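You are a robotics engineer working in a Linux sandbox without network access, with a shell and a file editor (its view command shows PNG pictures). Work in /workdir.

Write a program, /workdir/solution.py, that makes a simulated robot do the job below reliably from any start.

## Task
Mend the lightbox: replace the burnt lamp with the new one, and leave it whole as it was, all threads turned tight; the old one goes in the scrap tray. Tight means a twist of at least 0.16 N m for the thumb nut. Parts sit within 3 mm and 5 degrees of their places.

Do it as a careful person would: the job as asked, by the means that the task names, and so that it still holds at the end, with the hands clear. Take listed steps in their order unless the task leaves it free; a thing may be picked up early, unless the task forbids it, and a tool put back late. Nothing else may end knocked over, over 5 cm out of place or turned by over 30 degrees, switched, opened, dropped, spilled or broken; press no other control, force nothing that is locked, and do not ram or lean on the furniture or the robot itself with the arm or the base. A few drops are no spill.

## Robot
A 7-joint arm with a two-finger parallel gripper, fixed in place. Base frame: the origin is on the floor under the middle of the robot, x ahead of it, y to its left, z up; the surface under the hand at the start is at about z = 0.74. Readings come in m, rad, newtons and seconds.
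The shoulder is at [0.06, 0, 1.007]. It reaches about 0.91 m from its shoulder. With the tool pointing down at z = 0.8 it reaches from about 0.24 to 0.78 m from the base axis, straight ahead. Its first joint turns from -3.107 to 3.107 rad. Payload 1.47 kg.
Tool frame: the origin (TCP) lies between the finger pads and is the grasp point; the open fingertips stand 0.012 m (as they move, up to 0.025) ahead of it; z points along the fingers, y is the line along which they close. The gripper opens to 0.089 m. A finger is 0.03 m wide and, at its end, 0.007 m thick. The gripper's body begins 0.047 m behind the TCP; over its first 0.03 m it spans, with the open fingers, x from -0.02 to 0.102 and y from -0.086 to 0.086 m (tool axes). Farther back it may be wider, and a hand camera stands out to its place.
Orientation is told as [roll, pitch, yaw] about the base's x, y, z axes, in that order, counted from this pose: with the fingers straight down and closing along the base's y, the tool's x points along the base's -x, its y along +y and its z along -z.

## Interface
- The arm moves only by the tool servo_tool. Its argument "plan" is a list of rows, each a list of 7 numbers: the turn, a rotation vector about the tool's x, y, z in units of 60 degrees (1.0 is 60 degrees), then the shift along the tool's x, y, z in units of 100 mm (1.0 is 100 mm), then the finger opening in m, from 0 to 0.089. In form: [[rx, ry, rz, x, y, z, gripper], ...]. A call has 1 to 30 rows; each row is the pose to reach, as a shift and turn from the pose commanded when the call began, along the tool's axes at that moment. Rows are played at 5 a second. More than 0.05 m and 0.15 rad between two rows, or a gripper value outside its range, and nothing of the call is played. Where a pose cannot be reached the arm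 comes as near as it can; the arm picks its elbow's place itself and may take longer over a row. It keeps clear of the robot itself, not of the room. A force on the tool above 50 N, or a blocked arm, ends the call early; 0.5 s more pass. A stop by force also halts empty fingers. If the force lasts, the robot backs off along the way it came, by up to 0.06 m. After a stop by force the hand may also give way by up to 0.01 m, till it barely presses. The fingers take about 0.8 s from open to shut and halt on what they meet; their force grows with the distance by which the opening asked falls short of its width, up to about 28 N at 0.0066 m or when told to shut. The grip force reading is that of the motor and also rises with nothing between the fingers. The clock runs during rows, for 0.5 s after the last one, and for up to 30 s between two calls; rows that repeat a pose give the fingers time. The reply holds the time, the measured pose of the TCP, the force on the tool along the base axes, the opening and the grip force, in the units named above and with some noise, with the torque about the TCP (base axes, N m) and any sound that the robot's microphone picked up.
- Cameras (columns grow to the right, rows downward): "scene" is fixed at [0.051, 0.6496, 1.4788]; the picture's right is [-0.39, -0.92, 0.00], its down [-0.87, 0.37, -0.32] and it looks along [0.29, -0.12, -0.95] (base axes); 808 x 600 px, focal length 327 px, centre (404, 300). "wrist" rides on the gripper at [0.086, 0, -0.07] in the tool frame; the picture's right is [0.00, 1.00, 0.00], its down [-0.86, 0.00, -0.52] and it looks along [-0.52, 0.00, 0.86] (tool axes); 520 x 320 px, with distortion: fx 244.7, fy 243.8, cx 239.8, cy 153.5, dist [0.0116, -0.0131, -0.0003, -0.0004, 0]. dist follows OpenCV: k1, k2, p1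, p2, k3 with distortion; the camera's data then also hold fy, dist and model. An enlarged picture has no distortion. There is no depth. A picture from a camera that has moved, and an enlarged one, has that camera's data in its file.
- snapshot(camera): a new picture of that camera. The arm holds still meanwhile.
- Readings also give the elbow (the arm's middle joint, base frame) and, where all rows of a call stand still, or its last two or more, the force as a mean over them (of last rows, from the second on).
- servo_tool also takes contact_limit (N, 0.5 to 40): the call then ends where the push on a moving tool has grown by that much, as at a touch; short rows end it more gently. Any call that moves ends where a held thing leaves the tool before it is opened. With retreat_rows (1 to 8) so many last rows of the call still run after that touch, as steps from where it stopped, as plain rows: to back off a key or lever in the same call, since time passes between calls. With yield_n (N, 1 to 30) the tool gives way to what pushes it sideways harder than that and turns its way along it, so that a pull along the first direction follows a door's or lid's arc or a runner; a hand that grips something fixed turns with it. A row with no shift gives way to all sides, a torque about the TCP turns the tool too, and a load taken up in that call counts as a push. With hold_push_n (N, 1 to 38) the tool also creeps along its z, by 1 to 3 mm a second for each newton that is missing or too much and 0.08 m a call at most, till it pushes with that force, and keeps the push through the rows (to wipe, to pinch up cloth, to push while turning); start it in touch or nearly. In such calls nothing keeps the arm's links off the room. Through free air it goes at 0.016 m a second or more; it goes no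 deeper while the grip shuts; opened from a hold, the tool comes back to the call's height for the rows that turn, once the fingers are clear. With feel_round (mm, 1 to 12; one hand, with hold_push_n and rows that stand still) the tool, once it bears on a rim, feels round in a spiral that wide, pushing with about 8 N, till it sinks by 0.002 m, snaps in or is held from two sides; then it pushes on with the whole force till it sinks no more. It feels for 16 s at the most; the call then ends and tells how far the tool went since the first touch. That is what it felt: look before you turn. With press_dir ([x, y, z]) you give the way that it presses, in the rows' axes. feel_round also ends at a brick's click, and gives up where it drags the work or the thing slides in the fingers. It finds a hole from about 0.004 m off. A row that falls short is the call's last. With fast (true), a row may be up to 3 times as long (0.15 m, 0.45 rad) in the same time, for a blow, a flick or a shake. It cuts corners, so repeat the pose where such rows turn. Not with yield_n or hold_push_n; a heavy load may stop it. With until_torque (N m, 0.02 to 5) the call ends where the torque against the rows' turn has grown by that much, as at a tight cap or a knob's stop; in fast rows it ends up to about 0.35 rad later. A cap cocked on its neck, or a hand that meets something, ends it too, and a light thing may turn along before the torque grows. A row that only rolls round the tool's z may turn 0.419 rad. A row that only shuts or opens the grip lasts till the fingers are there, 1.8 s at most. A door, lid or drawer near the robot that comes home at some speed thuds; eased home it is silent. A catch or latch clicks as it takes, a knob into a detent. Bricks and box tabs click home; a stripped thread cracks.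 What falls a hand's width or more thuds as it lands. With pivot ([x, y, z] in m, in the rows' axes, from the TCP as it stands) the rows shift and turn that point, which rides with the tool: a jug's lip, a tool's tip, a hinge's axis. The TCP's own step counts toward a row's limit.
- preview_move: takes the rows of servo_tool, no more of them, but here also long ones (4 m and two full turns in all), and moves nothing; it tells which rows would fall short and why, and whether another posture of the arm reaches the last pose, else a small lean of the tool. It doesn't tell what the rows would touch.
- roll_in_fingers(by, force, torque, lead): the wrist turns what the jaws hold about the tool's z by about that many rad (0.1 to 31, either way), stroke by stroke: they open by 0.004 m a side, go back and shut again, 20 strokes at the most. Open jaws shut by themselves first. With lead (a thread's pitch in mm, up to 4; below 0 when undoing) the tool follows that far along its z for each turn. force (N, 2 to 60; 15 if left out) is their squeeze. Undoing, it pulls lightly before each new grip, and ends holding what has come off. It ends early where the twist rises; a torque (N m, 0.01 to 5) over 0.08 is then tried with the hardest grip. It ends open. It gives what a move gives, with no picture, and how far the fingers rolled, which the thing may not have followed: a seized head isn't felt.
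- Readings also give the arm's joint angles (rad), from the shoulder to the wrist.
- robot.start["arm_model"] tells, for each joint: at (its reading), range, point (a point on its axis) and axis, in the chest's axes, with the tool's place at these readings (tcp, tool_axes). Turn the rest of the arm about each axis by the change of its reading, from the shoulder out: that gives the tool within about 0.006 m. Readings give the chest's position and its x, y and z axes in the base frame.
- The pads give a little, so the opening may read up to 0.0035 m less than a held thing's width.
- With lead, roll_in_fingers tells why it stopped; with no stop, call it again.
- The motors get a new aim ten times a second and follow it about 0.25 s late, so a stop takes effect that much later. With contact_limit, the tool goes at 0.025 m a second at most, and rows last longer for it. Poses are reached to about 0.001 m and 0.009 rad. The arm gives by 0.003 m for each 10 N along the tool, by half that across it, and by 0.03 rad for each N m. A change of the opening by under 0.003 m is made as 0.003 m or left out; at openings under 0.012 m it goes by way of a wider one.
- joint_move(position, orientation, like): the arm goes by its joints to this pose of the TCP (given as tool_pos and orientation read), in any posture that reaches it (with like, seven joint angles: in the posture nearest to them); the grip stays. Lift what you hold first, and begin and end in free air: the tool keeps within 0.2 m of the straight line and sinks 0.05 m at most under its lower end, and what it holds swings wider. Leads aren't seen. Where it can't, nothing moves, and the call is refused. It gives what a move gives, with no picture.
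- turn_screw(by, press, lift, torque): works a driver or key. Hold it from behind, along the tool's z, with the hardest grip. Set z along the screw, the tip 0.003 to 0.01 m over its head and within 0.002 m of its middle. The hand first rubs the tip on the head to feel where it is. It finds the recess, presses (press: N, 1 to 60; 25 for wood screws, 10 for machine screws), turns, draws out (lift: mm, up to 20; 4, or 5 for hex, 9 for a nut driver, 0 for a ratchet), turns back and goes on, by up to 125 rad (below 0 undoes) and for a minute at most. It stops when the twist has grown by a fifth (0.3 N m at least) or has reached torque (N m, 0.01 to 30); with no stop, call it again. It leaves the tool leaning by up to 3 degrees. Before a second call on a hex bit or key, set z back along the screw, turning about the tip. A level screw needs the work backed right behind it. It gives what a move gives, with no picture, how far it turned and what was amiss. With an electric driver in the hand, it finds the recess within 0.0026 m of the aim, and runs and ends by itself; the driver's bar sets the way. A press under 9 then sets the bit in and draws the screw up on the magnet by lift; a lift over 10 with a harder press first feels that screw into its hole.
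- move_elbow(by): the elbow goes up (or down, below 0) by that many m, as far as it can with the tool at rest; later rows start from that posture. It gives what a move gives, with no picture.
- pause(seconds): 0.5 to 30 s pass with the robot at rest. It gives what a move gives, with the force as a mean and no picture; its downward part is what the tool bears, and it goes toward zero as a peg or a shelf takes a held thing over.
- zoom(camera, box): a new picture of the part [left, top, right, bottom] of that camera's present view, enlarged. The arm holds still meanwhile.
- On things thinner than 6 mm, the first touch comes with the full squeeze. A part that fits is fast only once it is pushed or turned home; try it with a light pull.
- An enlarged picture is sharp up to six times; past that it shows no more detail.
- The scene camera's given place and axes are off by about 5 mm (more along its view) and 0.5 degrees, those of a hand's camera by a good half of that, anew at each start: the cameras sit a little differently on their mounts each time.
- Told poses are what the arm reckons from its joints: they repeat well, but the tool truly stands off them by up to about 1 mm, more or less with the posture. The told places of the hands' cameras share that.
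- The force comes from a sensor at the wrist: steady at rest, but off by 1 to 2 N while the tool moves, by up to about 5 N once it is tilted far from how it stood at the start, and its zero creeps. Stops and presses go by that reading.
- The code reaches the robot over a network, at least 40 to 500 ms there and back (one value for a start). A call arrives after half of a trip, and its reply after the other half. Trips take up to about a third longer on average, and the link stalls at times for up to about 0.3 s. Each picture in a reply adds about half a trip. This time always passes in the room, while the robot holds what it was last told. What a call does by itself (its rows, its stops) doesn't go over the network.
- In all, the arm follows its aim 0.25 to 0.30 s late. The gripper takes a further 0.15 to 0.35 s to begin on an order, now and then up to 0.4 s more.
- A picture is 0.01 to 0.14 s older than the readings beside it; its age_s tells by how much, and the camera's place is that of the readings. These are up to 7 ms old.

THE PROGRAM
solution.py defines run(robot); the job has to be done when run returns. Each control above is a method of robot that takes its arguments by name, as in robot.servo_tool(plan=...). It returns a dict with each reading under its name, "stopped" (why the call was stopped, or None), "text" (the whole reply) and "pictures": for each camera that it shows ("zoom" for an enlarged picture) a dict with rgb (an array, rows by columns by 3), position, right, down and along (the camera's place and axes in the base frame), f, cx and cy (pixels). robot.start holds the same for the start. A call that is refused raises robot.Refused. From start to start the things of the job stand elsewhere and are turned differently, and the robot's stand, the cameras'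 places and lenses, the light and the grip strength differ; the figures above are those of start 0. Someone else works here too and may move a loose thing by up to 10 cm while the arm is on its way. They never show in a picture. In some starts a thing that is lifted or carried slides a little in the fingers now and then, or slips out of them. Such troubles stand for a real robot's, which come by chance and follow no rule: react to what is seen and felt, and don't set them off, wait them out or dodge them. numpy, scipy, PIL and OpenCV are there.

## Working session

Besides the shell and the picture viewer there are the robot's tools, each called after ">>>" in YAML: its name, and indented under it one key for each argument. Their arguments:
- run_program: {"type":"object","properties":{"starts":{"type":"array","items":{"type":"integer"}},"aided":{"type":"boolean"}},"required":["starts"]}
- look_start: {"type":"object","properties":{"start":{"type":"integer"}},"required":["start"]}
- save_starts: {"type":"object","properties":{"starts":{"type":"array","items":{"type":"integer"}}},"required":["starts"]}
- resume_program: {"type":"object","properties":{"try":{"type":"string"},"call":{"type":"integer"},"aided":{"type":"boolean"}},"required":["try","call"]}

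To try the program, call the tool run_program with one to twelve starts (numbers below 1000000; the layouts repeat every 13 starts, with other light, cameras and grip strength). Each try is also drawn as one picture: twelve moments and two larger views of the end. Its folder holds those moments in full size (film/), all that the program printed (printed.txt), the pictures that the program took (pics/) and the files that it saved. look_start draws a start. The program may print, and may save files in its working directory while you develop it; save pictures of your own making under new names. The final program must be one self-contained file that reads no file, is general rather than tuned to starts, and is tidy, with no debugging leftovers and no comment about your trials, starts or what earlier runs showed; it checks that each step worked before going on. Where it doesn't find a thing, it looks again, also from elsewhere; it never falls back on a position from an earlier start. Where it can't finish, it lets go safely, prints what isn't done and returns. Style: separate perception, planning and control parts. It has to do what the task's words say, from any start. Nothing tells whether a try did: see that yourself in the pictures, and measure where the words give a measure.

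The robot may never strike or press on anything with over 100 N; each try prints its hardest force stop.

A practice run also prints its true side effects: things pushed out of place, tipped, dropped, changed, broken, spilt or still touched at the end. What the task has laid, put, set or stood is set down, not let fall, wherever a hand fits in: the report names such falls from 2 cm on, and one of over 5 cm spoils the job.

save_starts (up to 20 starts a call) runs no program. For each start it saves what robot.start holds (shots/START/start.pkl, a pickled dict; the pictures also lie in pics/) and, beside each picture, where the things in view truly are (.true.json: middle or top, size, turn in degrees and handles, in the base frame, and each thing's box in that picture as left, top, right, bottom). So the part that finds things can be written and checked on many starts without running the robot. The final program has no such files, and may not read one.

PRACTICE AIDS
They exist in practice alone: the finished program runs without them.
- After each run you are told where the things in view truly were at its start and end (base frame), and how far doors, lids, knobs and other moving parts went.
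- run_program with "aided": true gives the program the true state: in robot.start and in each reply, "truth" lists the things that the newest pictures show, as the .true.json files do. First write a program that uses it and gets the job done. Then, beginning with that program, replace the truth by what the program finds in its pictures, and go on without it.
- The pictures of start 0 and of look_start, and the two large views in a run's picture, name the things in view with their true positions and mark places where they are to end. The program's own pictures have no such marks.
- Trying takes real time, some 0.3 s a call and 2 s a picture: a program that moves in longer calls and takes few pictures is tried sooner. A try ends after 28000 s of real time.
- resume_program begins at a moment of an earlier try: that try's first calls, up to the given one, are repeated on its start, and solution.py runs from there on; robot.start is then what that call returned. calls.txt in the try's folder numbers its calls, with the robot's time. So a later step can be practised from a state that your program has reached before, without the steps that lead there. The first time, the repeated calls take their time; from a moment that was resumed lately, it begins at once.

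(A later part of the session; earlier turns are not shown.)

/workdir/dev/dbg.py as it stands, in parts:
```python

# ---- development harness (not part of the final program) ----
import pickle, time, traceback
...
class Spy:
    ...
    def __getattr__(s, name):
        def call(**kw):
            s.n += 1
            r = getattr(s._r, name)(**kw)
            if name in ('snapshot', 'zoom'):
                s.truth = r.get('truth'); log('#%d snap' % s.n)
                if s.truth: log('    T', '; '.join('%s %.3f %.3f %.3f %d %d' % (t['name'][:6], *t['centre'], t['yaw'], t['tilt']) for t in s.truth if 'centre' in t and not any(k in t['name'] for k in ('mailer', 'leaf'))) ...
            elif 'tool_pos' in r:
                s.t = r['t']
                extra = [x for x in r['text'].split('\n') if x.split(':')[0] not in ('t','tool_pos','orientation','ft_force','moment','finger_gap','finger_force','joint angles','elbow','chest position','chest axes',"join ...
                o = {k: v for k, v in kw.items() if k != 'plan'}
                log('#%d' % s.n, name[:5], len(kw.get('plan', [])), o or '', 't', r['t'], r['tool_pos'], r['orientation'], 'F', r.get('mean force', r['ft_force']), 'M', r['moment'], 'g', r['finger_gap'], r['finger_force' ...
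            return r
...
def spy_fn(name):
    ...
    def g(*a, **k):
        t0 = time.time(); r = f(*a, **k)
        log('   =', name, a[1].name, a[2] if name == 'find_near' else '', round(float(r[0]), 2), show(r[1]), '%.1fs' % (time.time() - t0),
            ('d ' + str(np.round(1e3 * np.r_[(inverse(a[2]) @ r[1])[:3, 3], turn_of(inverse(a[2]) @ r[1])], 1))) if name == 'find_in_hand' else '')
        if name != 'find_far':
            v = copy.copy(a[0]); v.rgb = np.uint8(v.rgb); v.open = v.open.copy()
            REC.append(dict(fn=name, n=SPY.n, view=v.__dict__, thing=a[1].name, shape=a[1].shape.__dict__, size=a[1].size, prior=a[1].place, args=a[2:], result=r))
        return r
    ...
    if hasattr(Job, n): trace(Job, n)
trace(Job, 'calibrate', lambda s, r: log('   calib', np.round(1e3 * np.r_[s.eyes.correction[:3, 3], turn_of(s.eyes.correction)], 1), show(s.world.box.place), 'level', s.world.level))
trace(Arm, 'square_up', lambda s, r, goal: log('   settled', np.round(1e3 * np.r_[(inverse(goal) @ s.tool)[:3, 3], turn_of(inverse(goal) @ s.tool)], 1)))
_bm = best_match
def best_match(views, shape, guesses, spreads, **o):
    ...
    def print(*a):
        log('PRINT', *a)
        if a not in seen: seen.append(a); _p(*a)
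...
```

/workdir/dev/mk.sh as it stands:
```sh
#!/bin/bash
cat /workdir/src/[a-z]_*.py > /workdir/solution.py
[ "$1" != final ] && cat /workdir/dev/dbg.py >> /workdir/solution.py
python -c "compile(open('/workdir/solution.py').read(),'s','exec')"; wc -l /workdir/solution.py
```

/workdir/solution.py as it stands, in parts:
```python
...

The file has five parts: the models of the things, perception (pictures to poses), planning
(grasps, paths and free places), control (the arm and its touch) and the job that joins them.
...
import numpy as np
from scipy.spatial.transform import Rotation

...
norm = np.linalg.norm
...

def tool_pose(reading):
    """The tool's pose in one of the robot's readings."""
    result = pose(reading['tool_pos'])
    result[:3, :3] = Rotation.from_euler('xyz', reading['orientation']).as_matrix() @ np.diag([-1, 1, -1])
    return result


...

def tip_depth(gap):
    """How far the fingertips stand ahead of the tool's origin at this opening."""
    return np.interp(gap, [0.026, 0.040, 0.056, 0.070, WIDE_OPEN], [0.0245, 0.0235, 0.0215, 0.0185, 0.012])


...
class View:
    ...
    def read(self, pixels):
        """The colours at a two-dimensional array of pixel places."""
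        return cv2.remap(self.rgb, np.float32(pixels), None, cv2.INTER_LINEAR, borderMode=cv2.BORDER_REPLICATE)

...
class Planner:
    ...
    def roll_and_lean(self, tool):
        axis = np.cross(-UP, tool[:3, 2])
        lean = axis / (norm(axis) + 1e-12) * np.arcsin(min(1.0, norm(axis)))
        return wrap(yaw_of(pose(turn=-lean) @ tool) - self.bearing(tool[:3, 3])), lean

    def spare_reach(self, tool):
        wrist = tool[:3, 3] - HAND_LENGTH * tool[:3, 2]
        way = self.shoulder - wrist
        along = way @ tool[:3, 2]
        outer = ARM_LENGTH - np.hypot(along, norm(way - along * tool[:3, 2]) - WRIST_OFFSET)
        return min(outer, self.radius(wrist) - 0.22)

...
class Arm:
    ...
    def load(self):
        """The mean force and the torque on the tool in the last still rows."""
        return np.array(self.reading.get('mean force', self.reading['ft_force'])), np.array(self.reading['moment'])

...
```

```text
start 4: the program crashed; ended at 0 s after 0 calls; force stops 0; side effects: none; picture: runs/017_start4/film.png
truly, at the start (base frame, m): lightbox housing middle [0.709, 0.06, 0.768], turned 0.0 degrees; new lamp middle [0.886, -0.097, 0.75], turned 68.0 degrees; sign face middle [0.709, 0.06, 0.765], turned 0.0 degrees; face frame middle [0.709, 0.06, 0.779], turned 0.0 degrees; thumb nut middle [0.603, 0.06, 0.791], turned 0.0 degrees; thumb nut middle [0.815, 0.06, 0.791], turned 0.0 degrees; scrap tray top [0.525, 0.207, 0.744], turned -45.0 degrees
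truly, at the end (base frame, m): lightbox housing middle [0.709, 0.06, 0.768], turned 0.0 degrees; new lamp middle [0.886, -0.097, 0.75], turned 68.0 degrees; sign face middle [0.709, 0.06, 0.765], turned 0.0 degrees; face frame middle [0.709, 0.06, 0.779], turned 0.0 degrees; thumb nut middle [0.603, 0.06, 0.791], turned 0.0 degrees; thumb nut middle [0.815, 0.06, 0.791], turned 0.0 degrees; scrap tray top [0.525, 0.207, 0.744], turned -45.0 degrees
Traceback (most recent call last):
  File "solution.py", line 1663, in run
    try: job.run()
         ~~~~~~~^^
  File "solution.py", line 1586, in run
    self.attempt(*steps[0][1:])
    ~~~~~~~~~~~~^^^^^^^^^^^^^^^
  File "solution.py", line 1545, in attempt
    return step(*arguments)
  File "solution.py", line 1627, in g
    log('>', name, [x.name if isinstance(x, Thing) else show(x) if isinstance(x, np.ndarray) and x.shape == (4, 4) else '' for x in a])
    ~~~^^^^^^^^^^^^^^^^^^^^^^^^^^^^^^^^^^^^^^^^^^^^^^^^^^^^^^^^^^^^^^^^^^^^^^^^^^^^^^^^^^^^^^^^^^^^^^^^^^^^^^^^^^^^^^^^^^^^^^^^^^^^^^^^
  File "solution.py", line 1606, in log
    def log(*a): print(*a, file=LOG, flush=True)
                 ~~~~~^^^^^^^^^^^^^^^^^^^^^^^^^^
TypeError: print() got an unexpected keyword argument 'file'

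During handling of the above exception, another exception occurred:

Traceback (most recent call last):
  File "solution.py", line 1664, in run
    except Exception: print(traceback.format_exc()[-900:])
                      ~~~~~^^^^^^^^^^^^^^^^^^^^^^^^^^^^^^^
  File "solution.py", line 1661, in print
    log('PRINT', *a)
    ~~~^^^^^^^^^^^^^
  File "solution.py", line 1606, in log
    def log(*a): print(*a, file=LOG, flush=True)
                 ~~~~~^^^^^^^^^^^^^^^^^^^^^^^^^^
TypeError: print() got an unexpected keyword argument 'file'

start 5: the program crashed; ended at 0 s after 0 calls; force stops 0; side effects: none; picture: runs/017_start5/film.png
truly, at the start (base frame, m): lightbox housing middle [0.698, 0.063, 0.768], turned 19.0 degrees; new lamp middle [0.838, -0.027, 0.75], turned -120.0 degrees; sign face middle [0.698, 0.063, 0.765], turned 19.0 degrees; face frame middle [0.698, 0.063, 0.779], turned 19.0 degrees; thumb nut middle [0.598, 0.029, 0.791], turned 19.0 degrees; thumb nut middle [0.799, 0.097, 0.791], turned 19.0 degrees; scrap tray top [0.561, 0.243, 0.744], turned -45.0 degrees; brown mailer right outer wall middle [0.345, 0.38, 0.741], turned to 0.0 degrees (shut 90.0, open 0.0); brown mailer right wall top middle [0.369, 0.355, 0.741], turned to 0.0 degrees (shut 90.0, open 0.0); brown mailer right inner wall middle [0.394, 0.331, 0.741], turned to 0.0 degrees (shut 90.0, open 0.0); brown mailer right front ear middle [0.274, 0.321, 0.741], turned to -0.0 degrees (shut 90.0, open 0.0); brown mailer right back ear middle [0.404, 0.45, 0.741], turned to 0.0 degrees (shut 90.0, open 0.0); brown mailer middle [0.249, 0.476, 0.741], turned -45.0 degrees; brown mailer front wall middle [0.184, 0.41, 0.741], turned to 0.0 degrees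 (shut 90.0, open 0.0); brown mailer back wall middle [0.315, 0.541, 0.741], turned to -0.0 degrees (shut 90.0, open 0.0); brown mailer right lid wing middle [0.462, 0.525, 0.741], turned to 0.0 degrees (shut 90.0, open 0.0)
truly, at the end (base frame, m): lightbox housing middle [0.698, 0.063, 0.768], turned 19.0 degrees; new lamp middle [0.838, -0.027, 0.75], turned -120.0 degrees; sign face middle [0.698, 0.063, 0.765], turned 19.0 degrees; face frame middle [0.698, 0.063, 0.779], turned 19.0 degrees; thumb nut middle [0.598, 0.029, 0.791], turned 19.0 degrees; thumb nut middle [0.799, 0.097, 0.791], turned 19.0 degrees; scrap tray top [0.561, 0.243, 0.744], turned -45.0 degrees; brown mailer right outer wall middle [0.345, 0.38, 0.741], turned to 0.0 degrees (shut 90.0, open 0.0); brown mailer right wall top middle [0.369, 0.355, 0.741], turned to 0.0 degrees (shut 90.0, open 0.0); brown mailer right inner wall middle [0.394, 0.331, 0.741], turned to 0.0 degrees (shut 90.0, open 0.0); brown mailer right front ear middle [0.274, 0.321, 0.741], turned to -0.0 degrees (shut 90.0, open 0.0); brown mailer right back ear middle [0.404, 0.45, 0.741], turned to 0.0 degrees (shut 90.0, open 0.0); brown mailer middle [0.249, 0.476, 0.741], turned -45.0 degrees; brown mailer front wall middle [0.184, 0.41, 0.741], turned to 0.0 degrees (shut 90.0, open 0.0); brown mailer back wall middle [0.315, 0.541, 0.741], turned to -0.0 degrees (shut 90.0, open 0.0); brown mailer right lid wing middle [0.462, 0.525, 0.741], turned to 0.0 degrees (shut 90.0, open 0.0)
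truly, parts that move: brown mailer right outer wall turns from 90 (shut) to 0 (open) degrees: 0 at the start, 0 to 0 on the way, 0 at the end; brown mailer right wall top turns from 90 (shut) to 0 (open) degrees: 0 at the start, 0 to 0 on the way, 0 at the end; brown mailer right inner wall turns from 90 (shut) to 0 (open) degrees: 0 at the start, 0 to 0 on the way, 0 at the end; brown mailer right front ear turns from 90 (shut) to 0 (open) degrees: -0 at the start, -0 to -0 on the way, -0 at the end; brown mailer right back ear turns from 90 (shut) to 0 (open) degrees: 0 at the start, 0 to 0 on the way, 0 at the end; brown mailer front wall turns from 90 (shut) to 0 (open) degrees: 0 at the start, 0 to 0 on the way, 0 at the end; brown mailer back wall turns from 90 (shut) to 0 (open) degrees: -0 at the start, -0 to -0 on the way, -0 at the end; brown mailer right lid wing turns from 90 (shut) to 0 (open) degrees: 0 at the start, 0 to 0 on the way, 0 at the end
Traceback (most recent call last):
  File "solution.py", line 1663, in run
    try: job.run()
         ~~~~~~~^^
  File "solution.py", line 1586, in run
    self.attempt(*steps[0][1:])
    ~~~~~~~~~~~~^^^^^^^^^^^^^^^
  File "solution.py", line 1545, in attempt
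    return step(*arguments)
  File "solution.py", line 1627, in g
    log('>', name, [x.name if isinstance(x, Thing) else show(x) if isinstance(x, np.ndarray) and x.shape == (4, 4) else '' for x in a])
    ~~~^^^^^^^^^^^^^^^^^^^^^^^^^^^^^^^^^^^^^^^^^^^^^^^^^^^^^^^^^^^^^^^^^^^^^^^^^^^^^^^^^^^^^^^^^^^^^^^^^^^^^^^^^^^^^^^^^^^^^^^^^^^^^^^^
  File "solution.py", line 1606, in log
    def log(*a): print(*a, file=LOG, flush=True)
                 ~~~~~^^^^^^^^^^^^^^^^^^^^^^^^^^
TypeError: print() got an unexpected keyword argument 'file'

During handling of the above exception, another exception occurred:

Traceback (most recent call last):
  File "solution.py", line 1664, in run
    except Exception: print(traceback.format_exc()[-900:])
                      ~~~~~^^^^^^^^^^^^^^^^^^^^^^^^^^^^^^^
  File "solution.py", line 1661, in print
    log('PRINT', *a)
    ~~~^^^^^^^^^^^^^
  File "solution.py", line 1606, in log
    def log(*a): print(*a, file=LOG, flush=True)
                 ~~~~~^^^^^^^^^^^^^^^^^^^^^^^^^^
TypeError: print() got an unexpected keyword argument 'file'

start 6: the program crashed; ended at 0 s after 0 calls; force stops 0; side effects: none; picture: runs/017_start6/film.png
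truly, at the start (base frame, m): lightbox housing middle [0.553, 0.182, 0.768], turned -34.0 degrees; new lamp middle [0.75, 0.223, 0.75], turned -81.0 degrees; sign face middle [0.553, 0.182, 0.765], turned -34.0 degrees; face frame middle [0.553, 0.182, 0.779], turned -34.0 degrees; thumb nut middle [0.465, 0.241, 0.791], turned -34.0 degrees; thumb nut middle [0.641, 0.122, 0.791], turned -34.0 degrees; scrap tray top [0.455, 0.419, 0.744], turned -45.0 degrees; scrap tray middle [0.455, 0.419, 0.752], turned -45.0 degrees
truly, at the end (base frame, m): lightbox housing middle [0.553, 0.182, 0.768], turned -34.0 degrees; new lamp middle [0.75, 0.223, 0.75], turned -81.0 degrees; sign face middle [0.553, 0.182, 0.765], turned -34.0 degrees; face frame middle [0.553, 0.182, 0.779], turned -34.0 degrees; thumb nut middle [0.465, 0.241, 0.791], turned -34.0 degrees; thumb nut middle [0.641, 0.122, 0.791], turned -34.0 degrees; scrap tray top [0.455, 0.419, 0.744], turned -45.0 degrees; scrap tray middle [0.455, 0.419, 0.752], turned -45.0 degrees
Traceback (most recent call last):
  File "solution.py", line 1663, in run
    try: job.run()
         ~~~~~~~^^
  File "solution.py", line 1586, in run
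    self.attempt(*steps[0][1:])
    ~~~~~~~~~~~~^^^^^^^^^^^^^^^
  File "solution.py", line 1545, in attempt
    return step(*arguments)
  File "solution.py", line 1627, in g
    log('>', name, [x.name if isinstance(x, Thing) else show(x) if isinstance(x, np.ndarray) and x.shape == (4, 4) else '' for x in a])
    ~~~^^^^^^^^^^^^^^^^^^^^^^^^^^^^^^^^^^^^^^^^^^^^^^^^^^^^^^^^^^^^^^^^^^^^^^^^^^^^^^^^^^^^^^^^^^^^^^^^^^^^^^^^^^^^^^^^^^^^^^^^^^^^^^^^
  File "solution.py", line 1606, in log
    def log(*a): print(*a, file=LOG, flush=True)
                 ~~~~~^^^^^^^^^^^^^^^^^^^^^^^^^^
TypeError: print() got an unexpected keyword argument 'file'

During handling of the above exception, another exception occurred:

Traceback (most recent call last):
  File "solution.py", line 1664, in run
    except Exception: print(traceback.format_exc()[-900:])
                      ~~~~~^^^^^^^^^^^^^^^^^^^^^^^^^^^^^^^
  File "solution.py", line 1661, in print
    log('PRINT', *a)
    ~~~^^^^^^^^^^^^^
  File "solution.py", line 1606, in log
    def log(*a): print(*a, file=LOG, flush=True)
                 ~~~~~^^^^^^^^^^^^^^^^^^^^^^^^^^
TypeError: print() got an unexpected keyword argument 'file'

start 7: the program crashed; ended at 0 s after 0 calls; force stops 0; side effects: none; picture: runs/017_start7/film.png
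truly, at the start (base frame, m): lightbox housing middle [0.728, -0.108, 0.768], turned -63.0 degrees; new lamp middle [0.909, -0.006, 0.75], turned 22.0 degrees; sign face middle [0.728, -0.108, 0.765], turned -63.0 degrees; face frame middle [0.728, -0.108, 0.779], turned -63.0 degrees; thumb nut middle [0.68, -0.013, 0.791], turned -63.0 degrees; thumb nut middle [0.777, -0.202, 0.791], turned -63.0 degrees; scrap tray top [0.557, 0.096, 0.744], turned 123.0 degrees; scrap tray middle [0.557, 0.096, 0.752], turned 123.0 degrees; brown mailer right inner wall middle [0.394, 0.261, 0.741], turned to 0.0 degrees (shut 90.0, open 0.0); brown mailer right wall top middle [0.369, 0.285, 0.741], turned to 0.0 degrees (shut 90.0, open 0.0); brown mailer right front ear middle [0.274, 0.25, 0.741], turned to -0.0 degrees (shut 90.0, open 0.0); brown mailer right outer wall middle [0.345, 0.309, 0.741], turned to 0.0 degrees (shut 90.0, open 0.0)
truly, at the end (base frame, m): lightbox housing middle [0.728, -0.108, 0.768], turned -63.0 degrees; new lamp middle [0.909, -0.006, 0.75], turned 22.0 degrees; sign face middle [0.728, -0.108, 0.765], turned -63.0 degrees; face frame middle [0.728, -0.108, 0.779], turned -63.0 degrees; thumb nut middle [0.68, -0.013, 0.791], turned -63.0 degrees; thumb nut middle [0.777, -0.202, 0.791], turned -63.0 degrees; scrap tray top [0.557, 0.096, 0.744], turned 123.0 degrees; scrap tray middle [0.557, 0.096, 0.752], turned 123.0 degrees; brown mailer right inner wall middle [0.394, 0.261, 0.741], turned to 0.0 degrees (shut 90.0, open 0.0); brown mailer right wall top middle [0.369, 0.285, 0.741], turned to 0.0 degrees (shut 90.0, open 0.0); brown mailer right front ear middle [0.274, 0.25, 0.741], turned to -0.0 degrees (shut 90.0, open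 0.0); brown mailer right outer wall middle [0.345, 0.309, 0.741], turned to 0.0 degrees (shut 90.0, open 0.0)
truly, parts that move: brown mailer right inner wall turns from 90 (shut) to 0 (open) degrees: 0 at the start, 0 to 0 on the way, 0 at the end; brown mailer right wall top turns from 90 (shut) to 0 (open) degrees: 0 at the start, 0 to 0 on the way, 0 at the end; brown mailer right front ear turns from 90 (shut) to 0 (open) degrees: -0 at the start, -0 to -0 on the way, -0 at the end; brown mailer right outer wall turns from 90 (shut) to 0 (open) degrees: 0 at the start, 0 to 0 on the way, 0 at the end
Traceback (most recent call last):
  File "solution.py", line 1663, in run
    try: job.run()
         ~~~~~~~^^
  File "solution.py", line 1586, in run
    self.attempt(*steps[0][1:])
    ~~~~~~~~~~~~^^^^^^^^^^^^^^^
  File "solution.py", line 1545, in attempt
    return step(*arguments)
  File "solution.py", line 1627, in g
    log('>', name, [x.name if isinstance(x, Thing) else show(x) if isinstance(x, np.ndarray) and x.shape == (4, 4) else '' for x in a])
    ~~~^^^^^^^^^^^^^^^^^^^^^^^^^^^^^^^^^^^^^^^^^^^^^^^^^^^^^^^^^^^^^^^^^^^^^^^^^^^^^^^^^^^^^^^^^^^^^^^^^^^^^^^^^^^^^^^^^^^^^^^^^^^^^^^^
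  File "solution.py", line 1606, in log
    def log(*a): print(*a, file=LOG, flush=True)
                 ~~~~~^^^^^^^^^^^^^^^^^^^^^^^^^^
TypeError: print() got an unexpected keyword argument 'file'

During handling of the above exception, another exception occurred:

Traceback (most recent call last):
  File "solution.py", line 1664, in run
    except Exception: print(traceback.format_exc()[-900:])
                      ~~~~~^^^^^^^^^^^^^^^^^^^^^^^^^^^^^^^
  File "solution.py", line 1661, in print
    log('PRINT', *a)
    ~~~^^^^^^^^^^^^^
  File "solution.py", line 1606, in log
    def log(*a): print(*a, file=LOG, flush=True)
                 ~~~~~^^^^^^^^^^^^^^^^^^^^^^^^^^
TypeError: print() got an unexpected keyword argument 'file'

start 8: the program crashed; ended at 0 s after 0 calls; force stops 0; side effects: none; picture: runs/017_start8/film.png
truly, at the start (base frame, m): lightbox housing middle [0.318, 0.603, 0.768], turned 17.0 degrees; new lamp middle [0.378, 0.408, 0.75], turned -14.0 degrees; sign face middle [0.318, 0.603, 0.765], turned 17.0 degrees; face frame middle [0.318, 0.603, 0.779], turned 17.0 degrees; thumb nut middle [0.217, 0.571, 0.791], turned 17.0 degrees; thumb nut middle [0.419, 0.635, 0.791], turned 17.0 degrees; scrap tray top [0.068, 0.531, 0.744], turned 169.0 degrees; scrap tray middle [0.068, 0.531, 0.752], turned 169.0 degrees
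truly, at the end (base frame, m): lightbox housing middle [0.318, 0.603, 0.768], turned 17.0 degrees; new lamp middle [0.378, 0.408, 0.75], turned -14.0 degrees; sign face middle [0.318, 0.603, 0.765], turned 17.0 degrees; face frame middle [0.318, 0.603, 0.779], turned 17.0 degrees; thumb nut middle [0.217, 0.571, 0.791], turned 17.0 degrees; thumb nut middle [0.419, 0.635, 0.791], turned 17.0 degrees; scrap tray top [0.068, 0.531, 0.744], turned 169.0 degrees; scrap tray middle [0.068, 0.531, 0.752], turned 169.0 degrees
Traceback (most recent call last):
  File "solution.py", line 1663, in run
    try: job.run()
         ~~~~~~~^^
  File "solution.py", line 1586, in run
    self.attempt(*steps[0][1:])
    ~~~~~~~~~~~~^^^^^^^^^^^^^^^
  File "solution.py", line 1545, in attempt
    return step(*arguments)
  File "solution.py", line 1627, in g
    log('>', name, [x.name if isinstance(x, Thing) else show(x) if isinstance(x, np.ndarray) and x.shape == (4, 4) else '' for x in a])
    ~~~^^^^^^^^^^^^^^^^^^^^^^^^^^^^^^^^^^^^^^^^^^^^^^^^^^^^^^^^^^^^^^^^^^^^^^^^^^^^^^^^^^^^^^^^^^^^^^^^^^^^^^^^^^^^^^^^^^^^^^^^^^^^^^^^
  File "solution.py", line 1606, in log
    def log(*a): print(*a, file=LOG, flush=True)
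                 ~~~~~^^^^^^^^^^^^^^^^^^^^^^^^^^
TypeError: print() got an unexpected keyword argument 'file'

During handling of the above exception, another exception occurred:

Traceback (most recent call last):
  File "solution.py", line 1664, in run
    except Exception: print(traceback.format_exc()[-900:])
                      ~~~~~^^^^^^^^^^^^^^^^^^^^^^^^^^^^^^^
  File "solution.py", line 1661, in print
    log('PRINT', *a)
    ~~~^^^^^^^^^^^^^
  File "solution.py", line 1606, in log
    def log(*a): print(*a, file=LOG, flush=True)
                 ~~~~~^^^^^^^^^^^^^^^^^^^^^^^^^^
TypeError: print() got an unexpected keyword argument 'file'

start 9: the program crashed; ended at 0 s after 0 calls; force stops 0; side effects: none; picture: runs/017_start9/film.png
truly, at the start (base frame, m): lightbox housing middle [0.749, 0.144, 0.768], turned -46.0 degrees; new lamp middle [0.895, -0.066, 0.75], turned 28.0 degrees; sign face middle [0.749, 0.144, 0.765], turned -46.0 degrees; face frame middle [0.749, 0.144, 0.779], turned -46.0 degrees; thumb nut middle [0.676, 0.221, 0.791], turned -46.0 degrees; thumb nut middle [0.823, 0.067, 0.791], turned -46.0 degrees; scrap tray top [0.561, 0.243, 0.744], turned -45.0 degrees; brown mailer right front ear middle [0.274, 0.321, 0.741], turned to -0.0 degrees (shut 90.0, open 0.0); brown mailer right outer wall middle [0.345, 0.38, 0.741], turned to 0.0 degrees (shut 90.0, open 0.0); brown mailer right wall top middle [0.369, 0.355, 0.741], turned to 0.0 degrees (shut 90.0, open 0.0); brown mailer right inner wall middle [0.394, 0.331, 0.741], turned to 0.0 degrees (shut 90.0, open 0.0); brown mailer front wall middle [0.184, 0.41, 0.741], turned to 0.0 degrees (shut 90.0, open 0.0); brown mailer middle [0.249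, 0.476, 0.741], turned -45.0 degrees; brown mailer right back ear middle [0.404, 0.45, 0.741], turned to 0.0 degrees (shut 90.0, open 0.0); brown mailer back wall middle [0.315, 0.541, 0.741], turned to -0.0 degrees (shut 90.0, open 0.0); brown mailer right lid wing middle [0.462, 0.525, 0.741], turned to 0.0 degrees (shut 90.0, open 0.0)
truly, at the end (base frame, m): lightbox housing middle [0.749, 0.144, 0.768], turned -46.0 degrees; new lamp middle [0.895, -0.066, 0.75], turned 28.0 degrees; sign face middle [0.749, 0.144, 0.765], turned -46.0 degrees; face frame middle [0.749, 0.144, 0.779], turned -46.0 degrees; thumb nut middle [0.676, 0.221, 0.791], turned -46.0 degrees; thumb nut middle [0.823, 0.067, 0.791], turned -46.0 degrees; scrap tray top [0.561, 0.243, 0.744], turned -45.0 degrees; brown mailer right front ear middle [0.274, 0.321, 0.741], turned to -0.0 degrees (shut 90.0, open 0.0); brown mailer right outer wall middle [0.345, 0.38, 0.741], turned to 0.0 degrees (shut 90.0, open 0.0); brown mailer right wall top middle [0.369, 0.355, 0.741], turned to 0.0 degrees (shut 90.0, open 0.0); brown mailer right inner wall middle [0.394, 0.331, 0.741], turned to 0.0 degrees (shut 90.0, open 0.0); brown mailer front wall middle [0.184, 0.41, 0.741], turned to 0.0 degrees (shut 90.0, open 0.0); brown mailer middle [0.249, 0.476, 0.741], turned -45.0 degrees; brown mailer right back ear middle [0.404, 0.45, 0.741], turned to 0.0 degrees (shut 90.0, open 0.0); brown mailer back wall middle [0.315, 0.541, 0.741], turned to -0.0 degrees (shut 90.0, open 0.0); brown mailer right lid wing middle [0.462, 0.525, 0.741], turned to 0.0 degrees (shut 90.0, open 0.0)
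truly, parts that move: brown mailer right front ear turns from 90 (shut) to 0 (open) degrees: -0 at the start, -0 to -0 on the way, -0 at the end; brown mailer right outer wall turns from 90 (shut) to 0 (open) degrees: 0 at the start, 0 to 0 on the way, 0 at the end; brown mailer right wall top turns from 90 (shut) to 0 (open) degrees: 0 at the start, 0 to 0 on the way, 0 at the end; brown mailer right inner wall turns from 90 (shut) to 0 (open) degrees: 0 at the start, 0 to 0 on the way, 0 at the end; brown mailer front wall turns from 90 (shut) to 0 (open) degrees: 0 at the start, 0 to 0 on the way, 0 at the end; brown mailer right back ear turns from 90 (shut) to 0 (open) degrees: 0 at the start, 0 to 0 on the way, 0 at the end; brown mailer back wall turns from 90 (shut) to 0 (open) degrees: -0 at the start, -0 to -0 on the way, -0 at the end; brown mailer right lid wing turns from 90 (shut) to 0 (open) degrees: 0 at the start, 0 to 0 on the way, 0 at the end
Traceback (most recent call last):
  File "solution.py", line 1663, in run
    try: job.run()
         ~~~~~~~^^
  File "solution.py", line 1586, in run
    self.attempt(*steps[0][1:])
    ~~~~~~~~~~~~^^^^^^^^^^^^^^^
  File "solution.py", line 1545, in attempt
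    return step(*arguments)
  File "solution.py", line 1627, in g
    log('>', name, [x.name if isinstance(x, Thing) else show(x) if isinstance(x, np.ndarray) and x.shape == (4, 4) else '' for x in a])
    ~~~^^^^^^^^^^^^^^^^^^^^^^^^^^^^^^^^^^^^^^^^^^^^^^^^^^^^^^^^^^^^^^^^^^^^^^^^^^^^^^^^^^^^^^^^^^^^^^^^^^^^^^^^^^^^^^^^^^^^^^^^^^^^^^^^
  File "solution.py", line 1606, in log
    def log(*a): print(*a, file=LOG, flush=True)
                 ~~~~~^^^^^^^^^^^^^^^^^^^^^^^^^^
TypeError: print() got an unexpected keyword argument 'file'

During handling of the above exception, another exception occurred:

Traceback (most recent call last):
  File "solution.py", line 1664, in run
    except Exception: print(traceback.format_exc()[-900:])
                      ~~~~~^^^^^^^^^^^^^^^^^^^^^^^^^^^^^^^
  File "solution.py", line 1661, in print
    log('PRINT', *a)
    ~~~^^^^^^^^^^^^^
  File "solution.py", line 1606, in log
    def log(*a): print(*a, file=LOG, flush=True)
                 ~~~~~^^^^^^^^^^^^^^^^^^^^^^^^^^
TypeError: print() got an unexpected keyword argument 'file'

start 10: the program crashed; ended at 0 s after 0 calls; force stops 0; side effects: none; picture: runs/017_start10/film.png
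truly, at the start (base frame, m): lightbox housing middle [0.644, -0.085, 0.768], turned -29.0 degrees; new lamp middle [0.718, 0.078, 0.75], turned 79.0 degrees; sign face middle [0.644, -0.085, 0.765], turned -29.0 degrees; face frame middle [0.644, -0.085, 0.779], turned -29.0 degrees; thumb nut middle [0.551, -0.034, 0.791], turned -29.0 degrees; thumb nut middle [0.736, -0.136, 0.791], turned -29.0 degrees; scrap tray top [0.607, 0.207, 0.744], turned 127.0 degrees; scrap tray middle [0.607, 0.207, 0.752], turned 127.0 degrees; brown mailer right inner wall middle [0.323, 0.331, 0.741], turned to 0.0 degrees (shut 90.0, open 0.0)
truly, at the end (base frame, m): lightbox housing middle [0.644, -0.085, 0.768], turned -29.0 degrees; new lamp middle [0.718, 0.078, 0.75], turned 79.0 degrees; sign face middle [0.644, -0.085, 0.765], turned -29.0 degrees; face frame middle [0.644, -0.085, 0.779], turned -29.0 degrees; thumb nut middle [0.551, -0.034, 0.791], turned -29.0 degrees; thumb nut middle [0.736, -0.136, 0.791], turned -29.0 degrees; scrap tray top [0.607, 0.207, 0.744], turned 127.0 degrees; scrap tray middle [0.607, 0.207, 0.752], turned 127.0 degrees; brown mailer right inner wall middle [0.323, 0.331, 0.741], turned to 0.0 degrees (shut 90.0, open 0.0)
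truly, parts that move: brown mailer right inner wall turns from 90 (shut) to 0 (open) degrees: 0 at the start, 0 to 0 on the way, 0 at the end
Traceback (most recent call last):
  File "solution.py", line 1663, in run
    try: job.run()
         ~~~~~~~^^
  File "solution.py", line 1586, in run
    self.attempt(*steps[0][1:])
    ~~~~~~~~~~~~^^^^^^^^^^^^^^^
  File "solution.py", line 1545, in attempt
    return step(*arguments)
  File "solution.py", line 1627, in g
    log('>', name, [x.name if isinstance(x, Thing) else show(x) if isinstance(x, np.ndarray) and x.shape == (4, 4) else '' for x in a])
    ~~~^^^^^^^^^^^^^^^^^^^^^^^^^^^^^^^^^^^^^^^^^^^^^^^^^^^^^^^^^^^^^^^^^^^^^^^^^^^^^^^^^^^^^^^^^^^^^^^^^^^^^^^^^^^^^^^^^^^^^^^^^^^^^^^^
  File "solution.py", line 1606, in log
    def log(*a): print(*a, file=LOG, flush=True)
                 ~~~~~^^^^^^^^^^^^^^^^^^^^^^^^^^
TypeError: print() got an unexpected keyword argument 'file'

During handling of the above exception, another exception occurred:

Traceback (most recent call last):
  File "solution.py", line 1664, in run
    except Exception: print(traceback.format_exc()[-900:])
                      ~~~~~^^^^^^^^^^^^^^^^^^^^^^^^^^^^^^^
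  File "solution.py", line 1661, in print
    log('PRINT', *a)
    ~~~^^^^^^^^^^^^^
  File "solution.py", line 1606, in log
    def log(*a): print(*a, file=LOG, flush=True)
                 ~~~~~^^^^^^^^^^^^^^^^^^^^^^^^^^
TypeError: print() got an unexpected keyword argument 'file'

start 11: the program crashed; ended at 0 s after 0 calls; force stops 0; side effects: none; picture: runs/017_start11/film.png
truly, at the start (base frame, m): lightbox housing middle [0.637, 0.187, 0.768], turned -65.0 degrees; new lamp middle [0.527, 0.045, 0.75], turned 33.0 degrees; sign face middle [0.637, 0.187, 0.765], turned -65.0 degrees; face frame middle [0.637, 0.187, 0.779], turned -65.0 degrees; thumb nut middle [0.592, 0.282, 0.791], turned -65.0 degrees; thumb nut middle [0.682, 0.091, 0.791], turned -65.0 degrees; scrap tray top [0.384, 0.349, 0.744], turned -45.0 degrees; scrap tray middle [0.384, 0.349, 0.752], turned -45.0 degrees; brown mailer right inner wall middle [0.217, 0.437, 0.741], turned to 0.0 degrees (shut 90.0, open 0.0); brown mailer right wall top middle [0.193, 0.462, 0.741], turned to 0.0 degrees (shut 90.0, open 0.0); brown mailer right outer wall middle [0.168, 0.486, 0.741], turned to 0.0 degrees (shut 90.0, open 0.0); brown mailer right back ear middle [0.227, 0.556, 0.741], turned to 0.0 degrees (shut 90.0, open 0.0); brown mailer right lid wing middle [0.285, 0.631, 0.741], turned to 0.0 degrees (shut 90.0, open 0.0); brown mailer middle [0.072, 0.582, 0.741], turned -45.0 degrees
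truly, at the end (base frame, m): lightbox housing middle [0.637, 0.187, 0.768], turned -65.0 degrees; new lamp middle [0.527, 0.045, 0.75], turned 33.0 degrees; sign face middle [0.637, 0.187, 0.765], turned -65.0 degrees; face frame middle [0.637, 0.187, 0.779], turned -65.0 degrees; thumb nut middle [0.592, 0.282, 0.791], turned -65.0 degrees; thumb nut middle [0.682, 0.091, 0.791], turned -65.0 degrees; scrap tray top [0.384, 0.349, 0.744], turned -45.0 degrees; scrap tray middle [0.384, 0.349, 0.752], turned -45.0 degrees; brown mailer right inner wall middle [0.217, 0.437, 0.741], turned to 0.0 degrees (shut 90.0, open 0.0); brown mailer right wall top middle [0.193, 0.462, 0.741], turned to 0.0 degrees (shut 90.0, open 0.0); brown mailer right outer wall middle [0.168, 0.486, 0.741], turned to 0.0 degrees (shut 90.0, open 0.0); brown mailer right back ear middle [0.227, 0.556, 0.741], turned to 0.0 degrees (shut 90.0, open 0.0); brown mailer right lid wing middle [0.285, 0.631, 0.741], turned to 0.0 degrees (shut 90.0, open 0.0); brown mailer middle [0.072, 0.582, 0.741], turned -45.0 degrees
truly, parts that move: brown mailer right inner wall turns from 90 (shut) to 0 (open) degrees: 0 at the start, 0 to 0 on the way, 0 at the end; brown mailer right wall top turns from 90 (shut) to 0 (open) degrees: 0 at the start, 0 to 0 on the way, 0 at the end; brown mailer right outer wall turns from 90 (shut) to 0 (open) degrees: 0 at the start, 0 to 0 on the way, 0 at the end; brown mailer right back ear turns from 90 (shut) to 0 (open) degrees: 0 at the start, 0 to 0 on the way, 0 at the end; brown mailer right lid wing turns from 90 (shut) to 0 (open) degrees: 0 at the start, 0 to 0 on the way, 0 at the end
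Traceback (most recent call last):
  File "solution.py", line 1663, in run
    try: job.run()
         ~~~~~~~^^
  File "solution.py", line 1586, in run
    self.attempt(*steps[0][1:])
    ~~~~~~~~~~~~^^^^^^^^^^^^^^^
  File "solution.py", line 1545, in attempt
    return step(*arguments)
  File "solution.py", line 1627, in g
    log('>', name, [x.name if isinstance(x, Thing) else show(x) if isinstance(x, np.ndarray) and x.shape == (4, 4) else '' for x in a])
    ~~~^^^^^^^^^^^^^^^^^^^^^^^^^^^^^^^^^^^^^^^^^^^^^^^^^^^^^^^^^^^^^^^^^^^^^^^^^^^^^^^^^^^^^^^^^^^^^^^^^^^^^^^^^^^^^^^^^^^^^^^^^^^^^^^^
  File "solution.py", line 1606, in log
    def log(*a): print(*a, file=LOG, flush=True)
                 ~~~~~^^^^^^^^^^^^^^^^^^^^^^^^^^
TypeError: print() got an unexpected keyword argument 'file'

During handling of the above exception, another exception occurred:

Traceback (most recent call last):
  File "solution.py", line 1664, in run
    except Exception: print(traceback.format_exc()[-900:])
                      ~~~~~^^^^^^^^^^^^^^^^^^^^^^^^^^^^^^^
  File "solution.py", line 1661, in print
    log('PRINT', *a)
    ~~~^^^^^^^^^^^^^
  File "solution.py", line 1606, in log
    def log(*a): print(*a, file=LOG, flush=True)
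                 ~~~~~^^^^^^^^^^^^^^^^^^^^^^^^^^
TypeError: print() got an unexpected keyword argument 'file'
```

```bash
cd /workdir && sed -i "s/^def log(\*a): print(\*a, file=LOG, flush=True)/def log(*a): LOG.write(' '.join(map(str, a)) + '\\\\n'); LOG.flush()/" dev/dbg.py && grep -n "^def log" dev/dbg.py && cat > dev/mock.py <<'E'
"""Runs solution.py (with harness) against a kinematic mock with perfect perception."""
import sys,os,pickle,glob,json,numpy as np
os.makedirs('/tmp/mock',exist_ok=True); os.chdir('/tmp/mock')
src=open('/workdir/solution.py').read(); main,_,har=src.partition('# ---- development harness')
LAY={0:((.442,.549,-14),(.673,.468,-91),(.225,.518,90),(.39,.801,11)),1:((.631,.099,-20),(.845,.035,-155),(.455,.278,45),(.781,.422,-60)),
2:((.712,.123,-5),(.64,-.059,149),(.49,.243,45),(.878,.316,-41)),3:((.643,.233,-81),(.722,.03,-154),(.384,.349,45),None),
4:((.709,.06,0),(.886,-.097,68),(.525,.207,45),(.868,.271,-41)),5:((.698,.063,19),(.838,-.027,-120),(.561,.243,45),None),
6:((.553,.182,-34),(.75,.223,-81),(.455,.419,45),None),7:((.728,-.108,-63),(.909,-.006,22),(.557,.096,33),None),
8:((.318,.603,17),(.378,.408,-14),(.068,.531,79),(.246,.822,-7)),9:((.749,.144,-46),(.895,-.066,28),(.561,.243,45),(.986,.262,-49)),
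10:((.644,-.085,-29),(.718,.078,79),(.607,.207,37),None),11:((.637,.187,-65),(.527,.045,33),(.384,.349,45),(.753,.41,-54)),12:((.632,.003,-25),(.715,.206,-45),(.525,.278,45),(.842,.375,-49))}
def go(S):
    G={}; exec(compile(main,'solution.py','exec'),G); g=type('g',(),{k:staticmethod(v) if callable(v) and not isinstance(v,type) else v for k,v in G.items() if not k.startswith('__')})
    flat,inv=G['flat'],np.linalg.inv; Rot=G['Rotation']
    st=pickle.load(open(f'/workdir/shots/{S}/start.pkl','rb')); st.pop('truth',None)
    P=lambda t:flat(t[0],t[1],0.74,np.radians(t[2]))
    truth=dict(zip(['lightbox','new lamp','scrap tray'],map(P,LAY[S][:3])))
    G['find_far']=lambda views,thing,around,reach:(0.9,truth[thing.name])
    G['find_near']=lambda view,thing,reach,heights=0,spreads=0:(0.9,thing.place)
    G['find_in_hand']=lambda view,part,e:(0.9,e)
    G['calibrate']=lambda v,s,sh,l:(np.eye(4),s[0])
    G['best_match']=lambda v,sh,gs,sp,**o:(0.9,gs[0])
    T=G['Table']; init=T.__init__
    def tinit(self,views,level,things,*a):
        init(self,[],level,things,*a)
        recs=[f for f in sorted(glob.glob('/workdir/runs/*/rec.pkl')) if int(f.split('start')[1].split('/')[0])%13==S]
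        for f in recs[::-1]:
            t=pickle.load(open(f,'rb'))['table']
            if t: self.__dict__.update({k:np.float32(v) for k,v in t.items()}); return
        self.bare=np.full(self.bare.shape,1.0); self.tall=np.full(self.bare.shape,1.0)
    T.__init__=tinit
    J=G['Job']; ji=J.__init__
    def jinit(self,r): ji(self,r); R.job=self
    J.__init__=jinit
    class Robot:
        class Refused(Exception): pass
        start=st
        def __init__(s): s.T=G['tool_pose'](st); s.gap=0.0887; s.t=0; s.mount=inv(s.T)@G['View'](st['pictures']['wrist'],np.eye(4)).told; s.roll=-st['joint angles'][6]; s.minspare=1; s.maxroll=0
        def reply(s,stopped=None):
            e=Rot.from_matrix(s.T[:3,:3]@np.diag([-1,1,-1])).as_euler('xyz')
            return dict(stopped=stopped,text='',t=round(s.t,1),tool_pos=s.T[:3,3].round(4).tolist(),orientation=e.round(4).tolist(),ft_force=[0,0,0],moment=[0,0,0],finger_gap=s.gap,finger_force=0,**{'joint angles':[0,0,0,0,0,0,round(-s.roll,2)]})
        def support(s,T):
            w=s.job.world
            if not w.held: return T[2,3]-G['tip_depth'](s.gap)-0.74
            p=T@w.grasp; seat=w.box.place@w.held.seat
            if G['apart'](p,seat)<0.003: return p[2,3]-seat[2,3]-(0.006 if w.held.round else 0)
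            return p[2,3]-0.74-(0.004 if G['apart'](p,w.tray.place)<0.03 else 0)
        def servo_tool(s,plan,contact_limit=None,until_torque=None,**o):
            assert 1<=len(plan)<=30; T0=s.T; prev=T0; s.t+=0.7
            for r in plan:
                T=T0@G['pose'](np.array(r[3:6])*0.1,np.array(r[:3])*np.pi/3); d=inv(prev)@T; tv=G['turn_of'](d)
                roll_only=np.linalg.norm(tv[:2])<0.01 and np.linalg.norm(d[:3,3])<0.002
                assert np.linalg.norm(d[:3,3])<=0.05 and np.linalg.norm(tv)<=(0.419 if roll_only else 0.15) and 0<=r[6]<=0.089,(d,r)
                prev=s.T=T; s.t+=0.2; pl=s.job.plan
                s.roll+=G['wrap'](pl.roll_and_lean(T)[0]-s.roll); s.maxroll=max(s.maxroll,abs(s.roll)*(s.t>10)); s.minspare=min(s.minspare,pl.spare_reach(T))
                if contact_limit and s.support(T)<0: return s.reply('touch')
                if r[6]>0: s.gap=r[6]
                elif not s.job.arm.loaded:
                    f=sys._getframe()
                    while f and f.f_code.co_name!='shut_on': f=f.f_back
                    s.gap=f.f_locals['width'] if f else 0.026
            return s.reply()
        def roll_in_fingers(s,by,**o):
            s.T=s.T@flat(yaw=min(by,0.5)); s.gap=0.039; s.roll-=min(by,0.5); return s.reply('the twist at the wrist rose to the torque asked for' if by>0 else None)
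        def move_elbow(s,by): return s.reply()
        def snapshot(s,camera):
            p=dict(st['pictures'][camera]); c=s.T@s.mount
            if camera=='wrist': p.update(position=c[:3,3],right=c[:3,0],down=c[:3,1],along=c[:3,2])
            return dict(pictures={camera:p})
    R=Robot()
    if har: exec(compile('\n'*main.count('\n')+'#'+har,'solution.py','exec'),G)
    print('== layout',S); G['run'](R); print('   min spare %.3f max roll %.2f'%(R.minspare,R.maxroll),'slid' if R.job.box_was_slid else '')
    if har: os.replace('log.txt',f'log{S}.txt')
for S in map(int,sys.argv[1:]): go(S)
E
dev/mk.sh; time python dev/mock.py 12 4 7 9
```

```text
8:def log(*a): LOG.write(' '.join(map(str, a)) + '\n'); LOG.flush()
1666 /workdir/solution.py
== layout 12
The lightbox is mended.
calls 292 sim 639.0 real 12
   min spare 0.019 max roll 2.23 
== layout 4
The lightbox is mended.
calls 320 sim 688.7 real 15
   min spare -0.063 max roll 2.24 slid
== layout 7
The lightbox is mended.
calls 321 sim 696.4 real 18
   min spare 0.015 max roll 2.24 slid
== layout 9
The lightbox is mended.
calls 321 sim 707.4 real 16
   min spare 0.015 max roll 2.22 slid
real	1m1.292s
user	1m0.820s
sys	0m0.474s
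```

```bash
cd /workdir && grep -v "aimerr\|settled" /tmp/mock/log4.txt | awk '/> install/{c++} c==1' | head -32 | cut -c1-130; python dev/mock.py 0 1 2 5 8 11
```

```text
> install ['new lamp']
> fetch ['new lamp', '(0.6290 0.0400 0.7433 y0.00 t0.00)']
> locate ['new lamp']
#148 servo 22  t 325.3 [0.7951, -0.0818, 0.8643] [0.2895, 0.0798, -1.9432] F [0, 0, 0] M [0, 0, 0] g 0.089 0 q3,7 0 -1.3 ['']
> look []
#149 snap
   = find_near new lamp 0.012 0.9 (0.8860 -0.0970 0.7393 y68.00 t0.00) 0.0s 
> reach_down ['new lamp', '(0.8791 -0.0980 0.7733 y47.74 t43.85)', '']
#150 servo 13  t 328.6 [0.8791, -0.0979, 0.8013] [0.2304, 0.7367, -2.3085] F [0, 0, 0] M [0, 0, 0] g 0.05338 0 q3,7 0 -0.86 ['']
#151 servo 10 {'contact_limit': 3.0} t 331.3 [0.8791, -0.0979, 0.7733] [0.2304, 0.7367, -2.3085] F [0, 0, 0] M [0, 0, 0] g 0.05338
#152 servo 2  t 332.4 [0.8791, -0.0979, 0.7733] [0.2304, 0.7367, -2.3085] F [0, 0, 0] M [0, 0, 0] g 0.018 0 q3,7 0 -0.86 ['']
> lift ['new lamp', '(-0.0162 -0.0000 0.0261 y-0.00 t42.97)']
#153 servo 4  t 333.9 [0.8791, -0.0979, 0.7853] [0.2304, 0.7367, -2.3085] F [0, 0, 0] M [0, 0, 0] g 0.018 0 q3,7 0 -0.86 ['']
> look []
#154 snap
   = find_in_hand new lamp  0.9 (0.8870 -0.0982 0.7556 y38.78 t9.74) 0.0s d [ 0.  0.  0.  0. -0.  0.]
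> park []
> set_down ['(0.3890 -0.0300 0.7393 y-10.00 t0.00)']
#155 servo 30  t 340.6 [0.3831, -0.0289, 0.8123] [-0.0, 0.75, 2.967] F [0, 0, 0] M [0, 0, 0] g 0.018 0 q3,7 0 0.09 ['']
#156 servo 3  t 341.9 [0.3831, -0.0289, 0.7844] [-0.0, 0.75, 2.967] F [0, 0, 0] M [0, 0, 0] g 0.018 0 q3,7 0 0.09 ['']
> look []
#157 snap
   = find_in_hand new lamp  0.9 (0.3890 -0.0299 0.7543 y-10.00 t0.00) 0.0s d [ 0.  0.  0. -0.  0.  0.]
#158 servo 16 {'contact_limit': 4.0} t 344.6 [0.3831, -0.0289, 0.7701] [-0.0, 0.75, 2.967] F [0, 0, 0] M [0, 0, 0] g 0.018 0 q3,7 
> let_go ['(0.3890 -0.0300 0.7393 y-10.00 t0.00)']
#159 servo 2  t 345.7 [0.3831, -0.0289, 0.7701] [-0.0, 0.75, 2.967] F [0, 0, 0] M [0, 0, 0] g 0.024999999999999998 0 q3,7 0 0.09 [
#160 servo 5  t 347.4 [0.3831, -0.0289, 0.7981] [-0.0, 0.75, 2.967] F [0, 0, 0] M [0, 0, 0] g 0.024999999999999998 0 q3,7 0 0.09 [
> locate ['new lamp']
#161 servo 16  t 351.3 [0.389, -0.03, 0.8643] [0.0, 0.0, 2.9671] F [0, 0, 0] M [0, 0, 0] g 0.089 0 q3,7 0 0.08 ['']
> look []
#162 snap
   = find_near new lamp 0.012 0.9 (0.3890 -0.0300 0.7393 y-10.00 t0.00) 0.0s 
== layout 0
The lightbox is mended.
calls 320 sim 698.5 real 15
   min spare 0.012 max roll 2.22 slid
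== layout 1
The lightbox is mended.
calls 303 sim 651.6 real 14
   min spare 0.029 max roll 2.23 
== layout 2
The lightbox is mended.
calls 308 sim 671.2 real 14
   min spare 0.013 max roll 2.24 slid
== layout 5
The lightbox is mended.
calls 319 sim 685.4 real 16
   min spare -0.057 max roll 2.29 slid
== layout 8
The lightbox is mended.
calls 309 sim 672.5 real 13
   min spare 0.020 max roll 2.20 slid
== layout 11
The lightbox is mended.
calls 292 sim 651.2 real 12
   min spare 0.037 max roll 2.16 
```

```bash
cd /workdir && sed -i 's/s.minspare=min(s.minspare,pl.spare_reach(T))/s.minspare=min(s.minspare,pl.spare_reach(T)); pl.spare_reach(T)<0.003 and G.get("log",print)("SHORT",round(pl.spare_reach(T),3),T[:3,3].round(3))/' dev/mock.py && python dev/mock.py 4 5 >/dev/null; for s in 4 5; do grep -B3 -A1 SHORT /tmp/mock/log$s.txt | cut -c1-110 | head -14; done
```

```text
   aimerr [ 0. -0.  0. -0. -0.  0.]
> park []
> set_down ['(0.3890 -0.0300 0.7393 y-10.00 t0.00)']
SHORT -0.0 [ 0.444 -0.037  0.841]
SHORT -0.021 [ 0.424 -0.034  0.841]
SHORT -0.042 [ 0.404 -0.031  0.84 ]
SHORT -0.063 [ 0.383 -0.029  0.84 ]
SHORT -0.063 [ 0.383 -0.029  0.84 ]
SHORT -0.063 [ 0.383 -0.029  0.812]
#155 servo 30  t 340.6 [0.3831, -0.0289, 0.8123] [-0.0, 0.75, 2.967] F [0, 0, 0] M [0, 0, 0] g 0.018 0 q3,7 0 
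SHORT -0.063 [ 0.383 -0.029  0.784]
SHORT -0.063 [ 0.383 -0.029  0.784]
SHORT -0.063 [ 0.383 -0.029  0.784]
#156 servo 3  t 341.9 [0.3831, -0.0289, 0.7844] [-0.0, 0.75, 2.967] F [0, 0, 0] M [0, 0, 0] g 0.018 0 q3,7 0 0
   aimerr [-0. -0. -0. -0.  0.  0.]
> park []
> set_down ['(0.4080 -0.0270 0.7393 y160.00 t0.00)']
SHORT -0.015 [ 0.418 -0.018  0.848]
SHORT -0.037 [ 0.397 -0.017  0.846]
SHORT -0.057 [ 0.375 -0.015  0.844]
SHORT -0.057 [ 0.375 -0.015  0.844]
SHORT -0.057 [ 0.375 -0.015  0.814]
SHORT -0.057 [ 0.375 -0.015  0.784]
SHORT -0.057 [ 0.375 -0.015  0.784]
SHORT -0.057 [ 0.375 -0.015  0.784]
#155 servo 30  t 340.6 [0.3751, -0.015, 0.7844] [0.0, 0.75, 2.7925] F [0, 0, 0] M [0, 0, 0] g 0.018 0 q3,7 0 0
--
#156 snap
```

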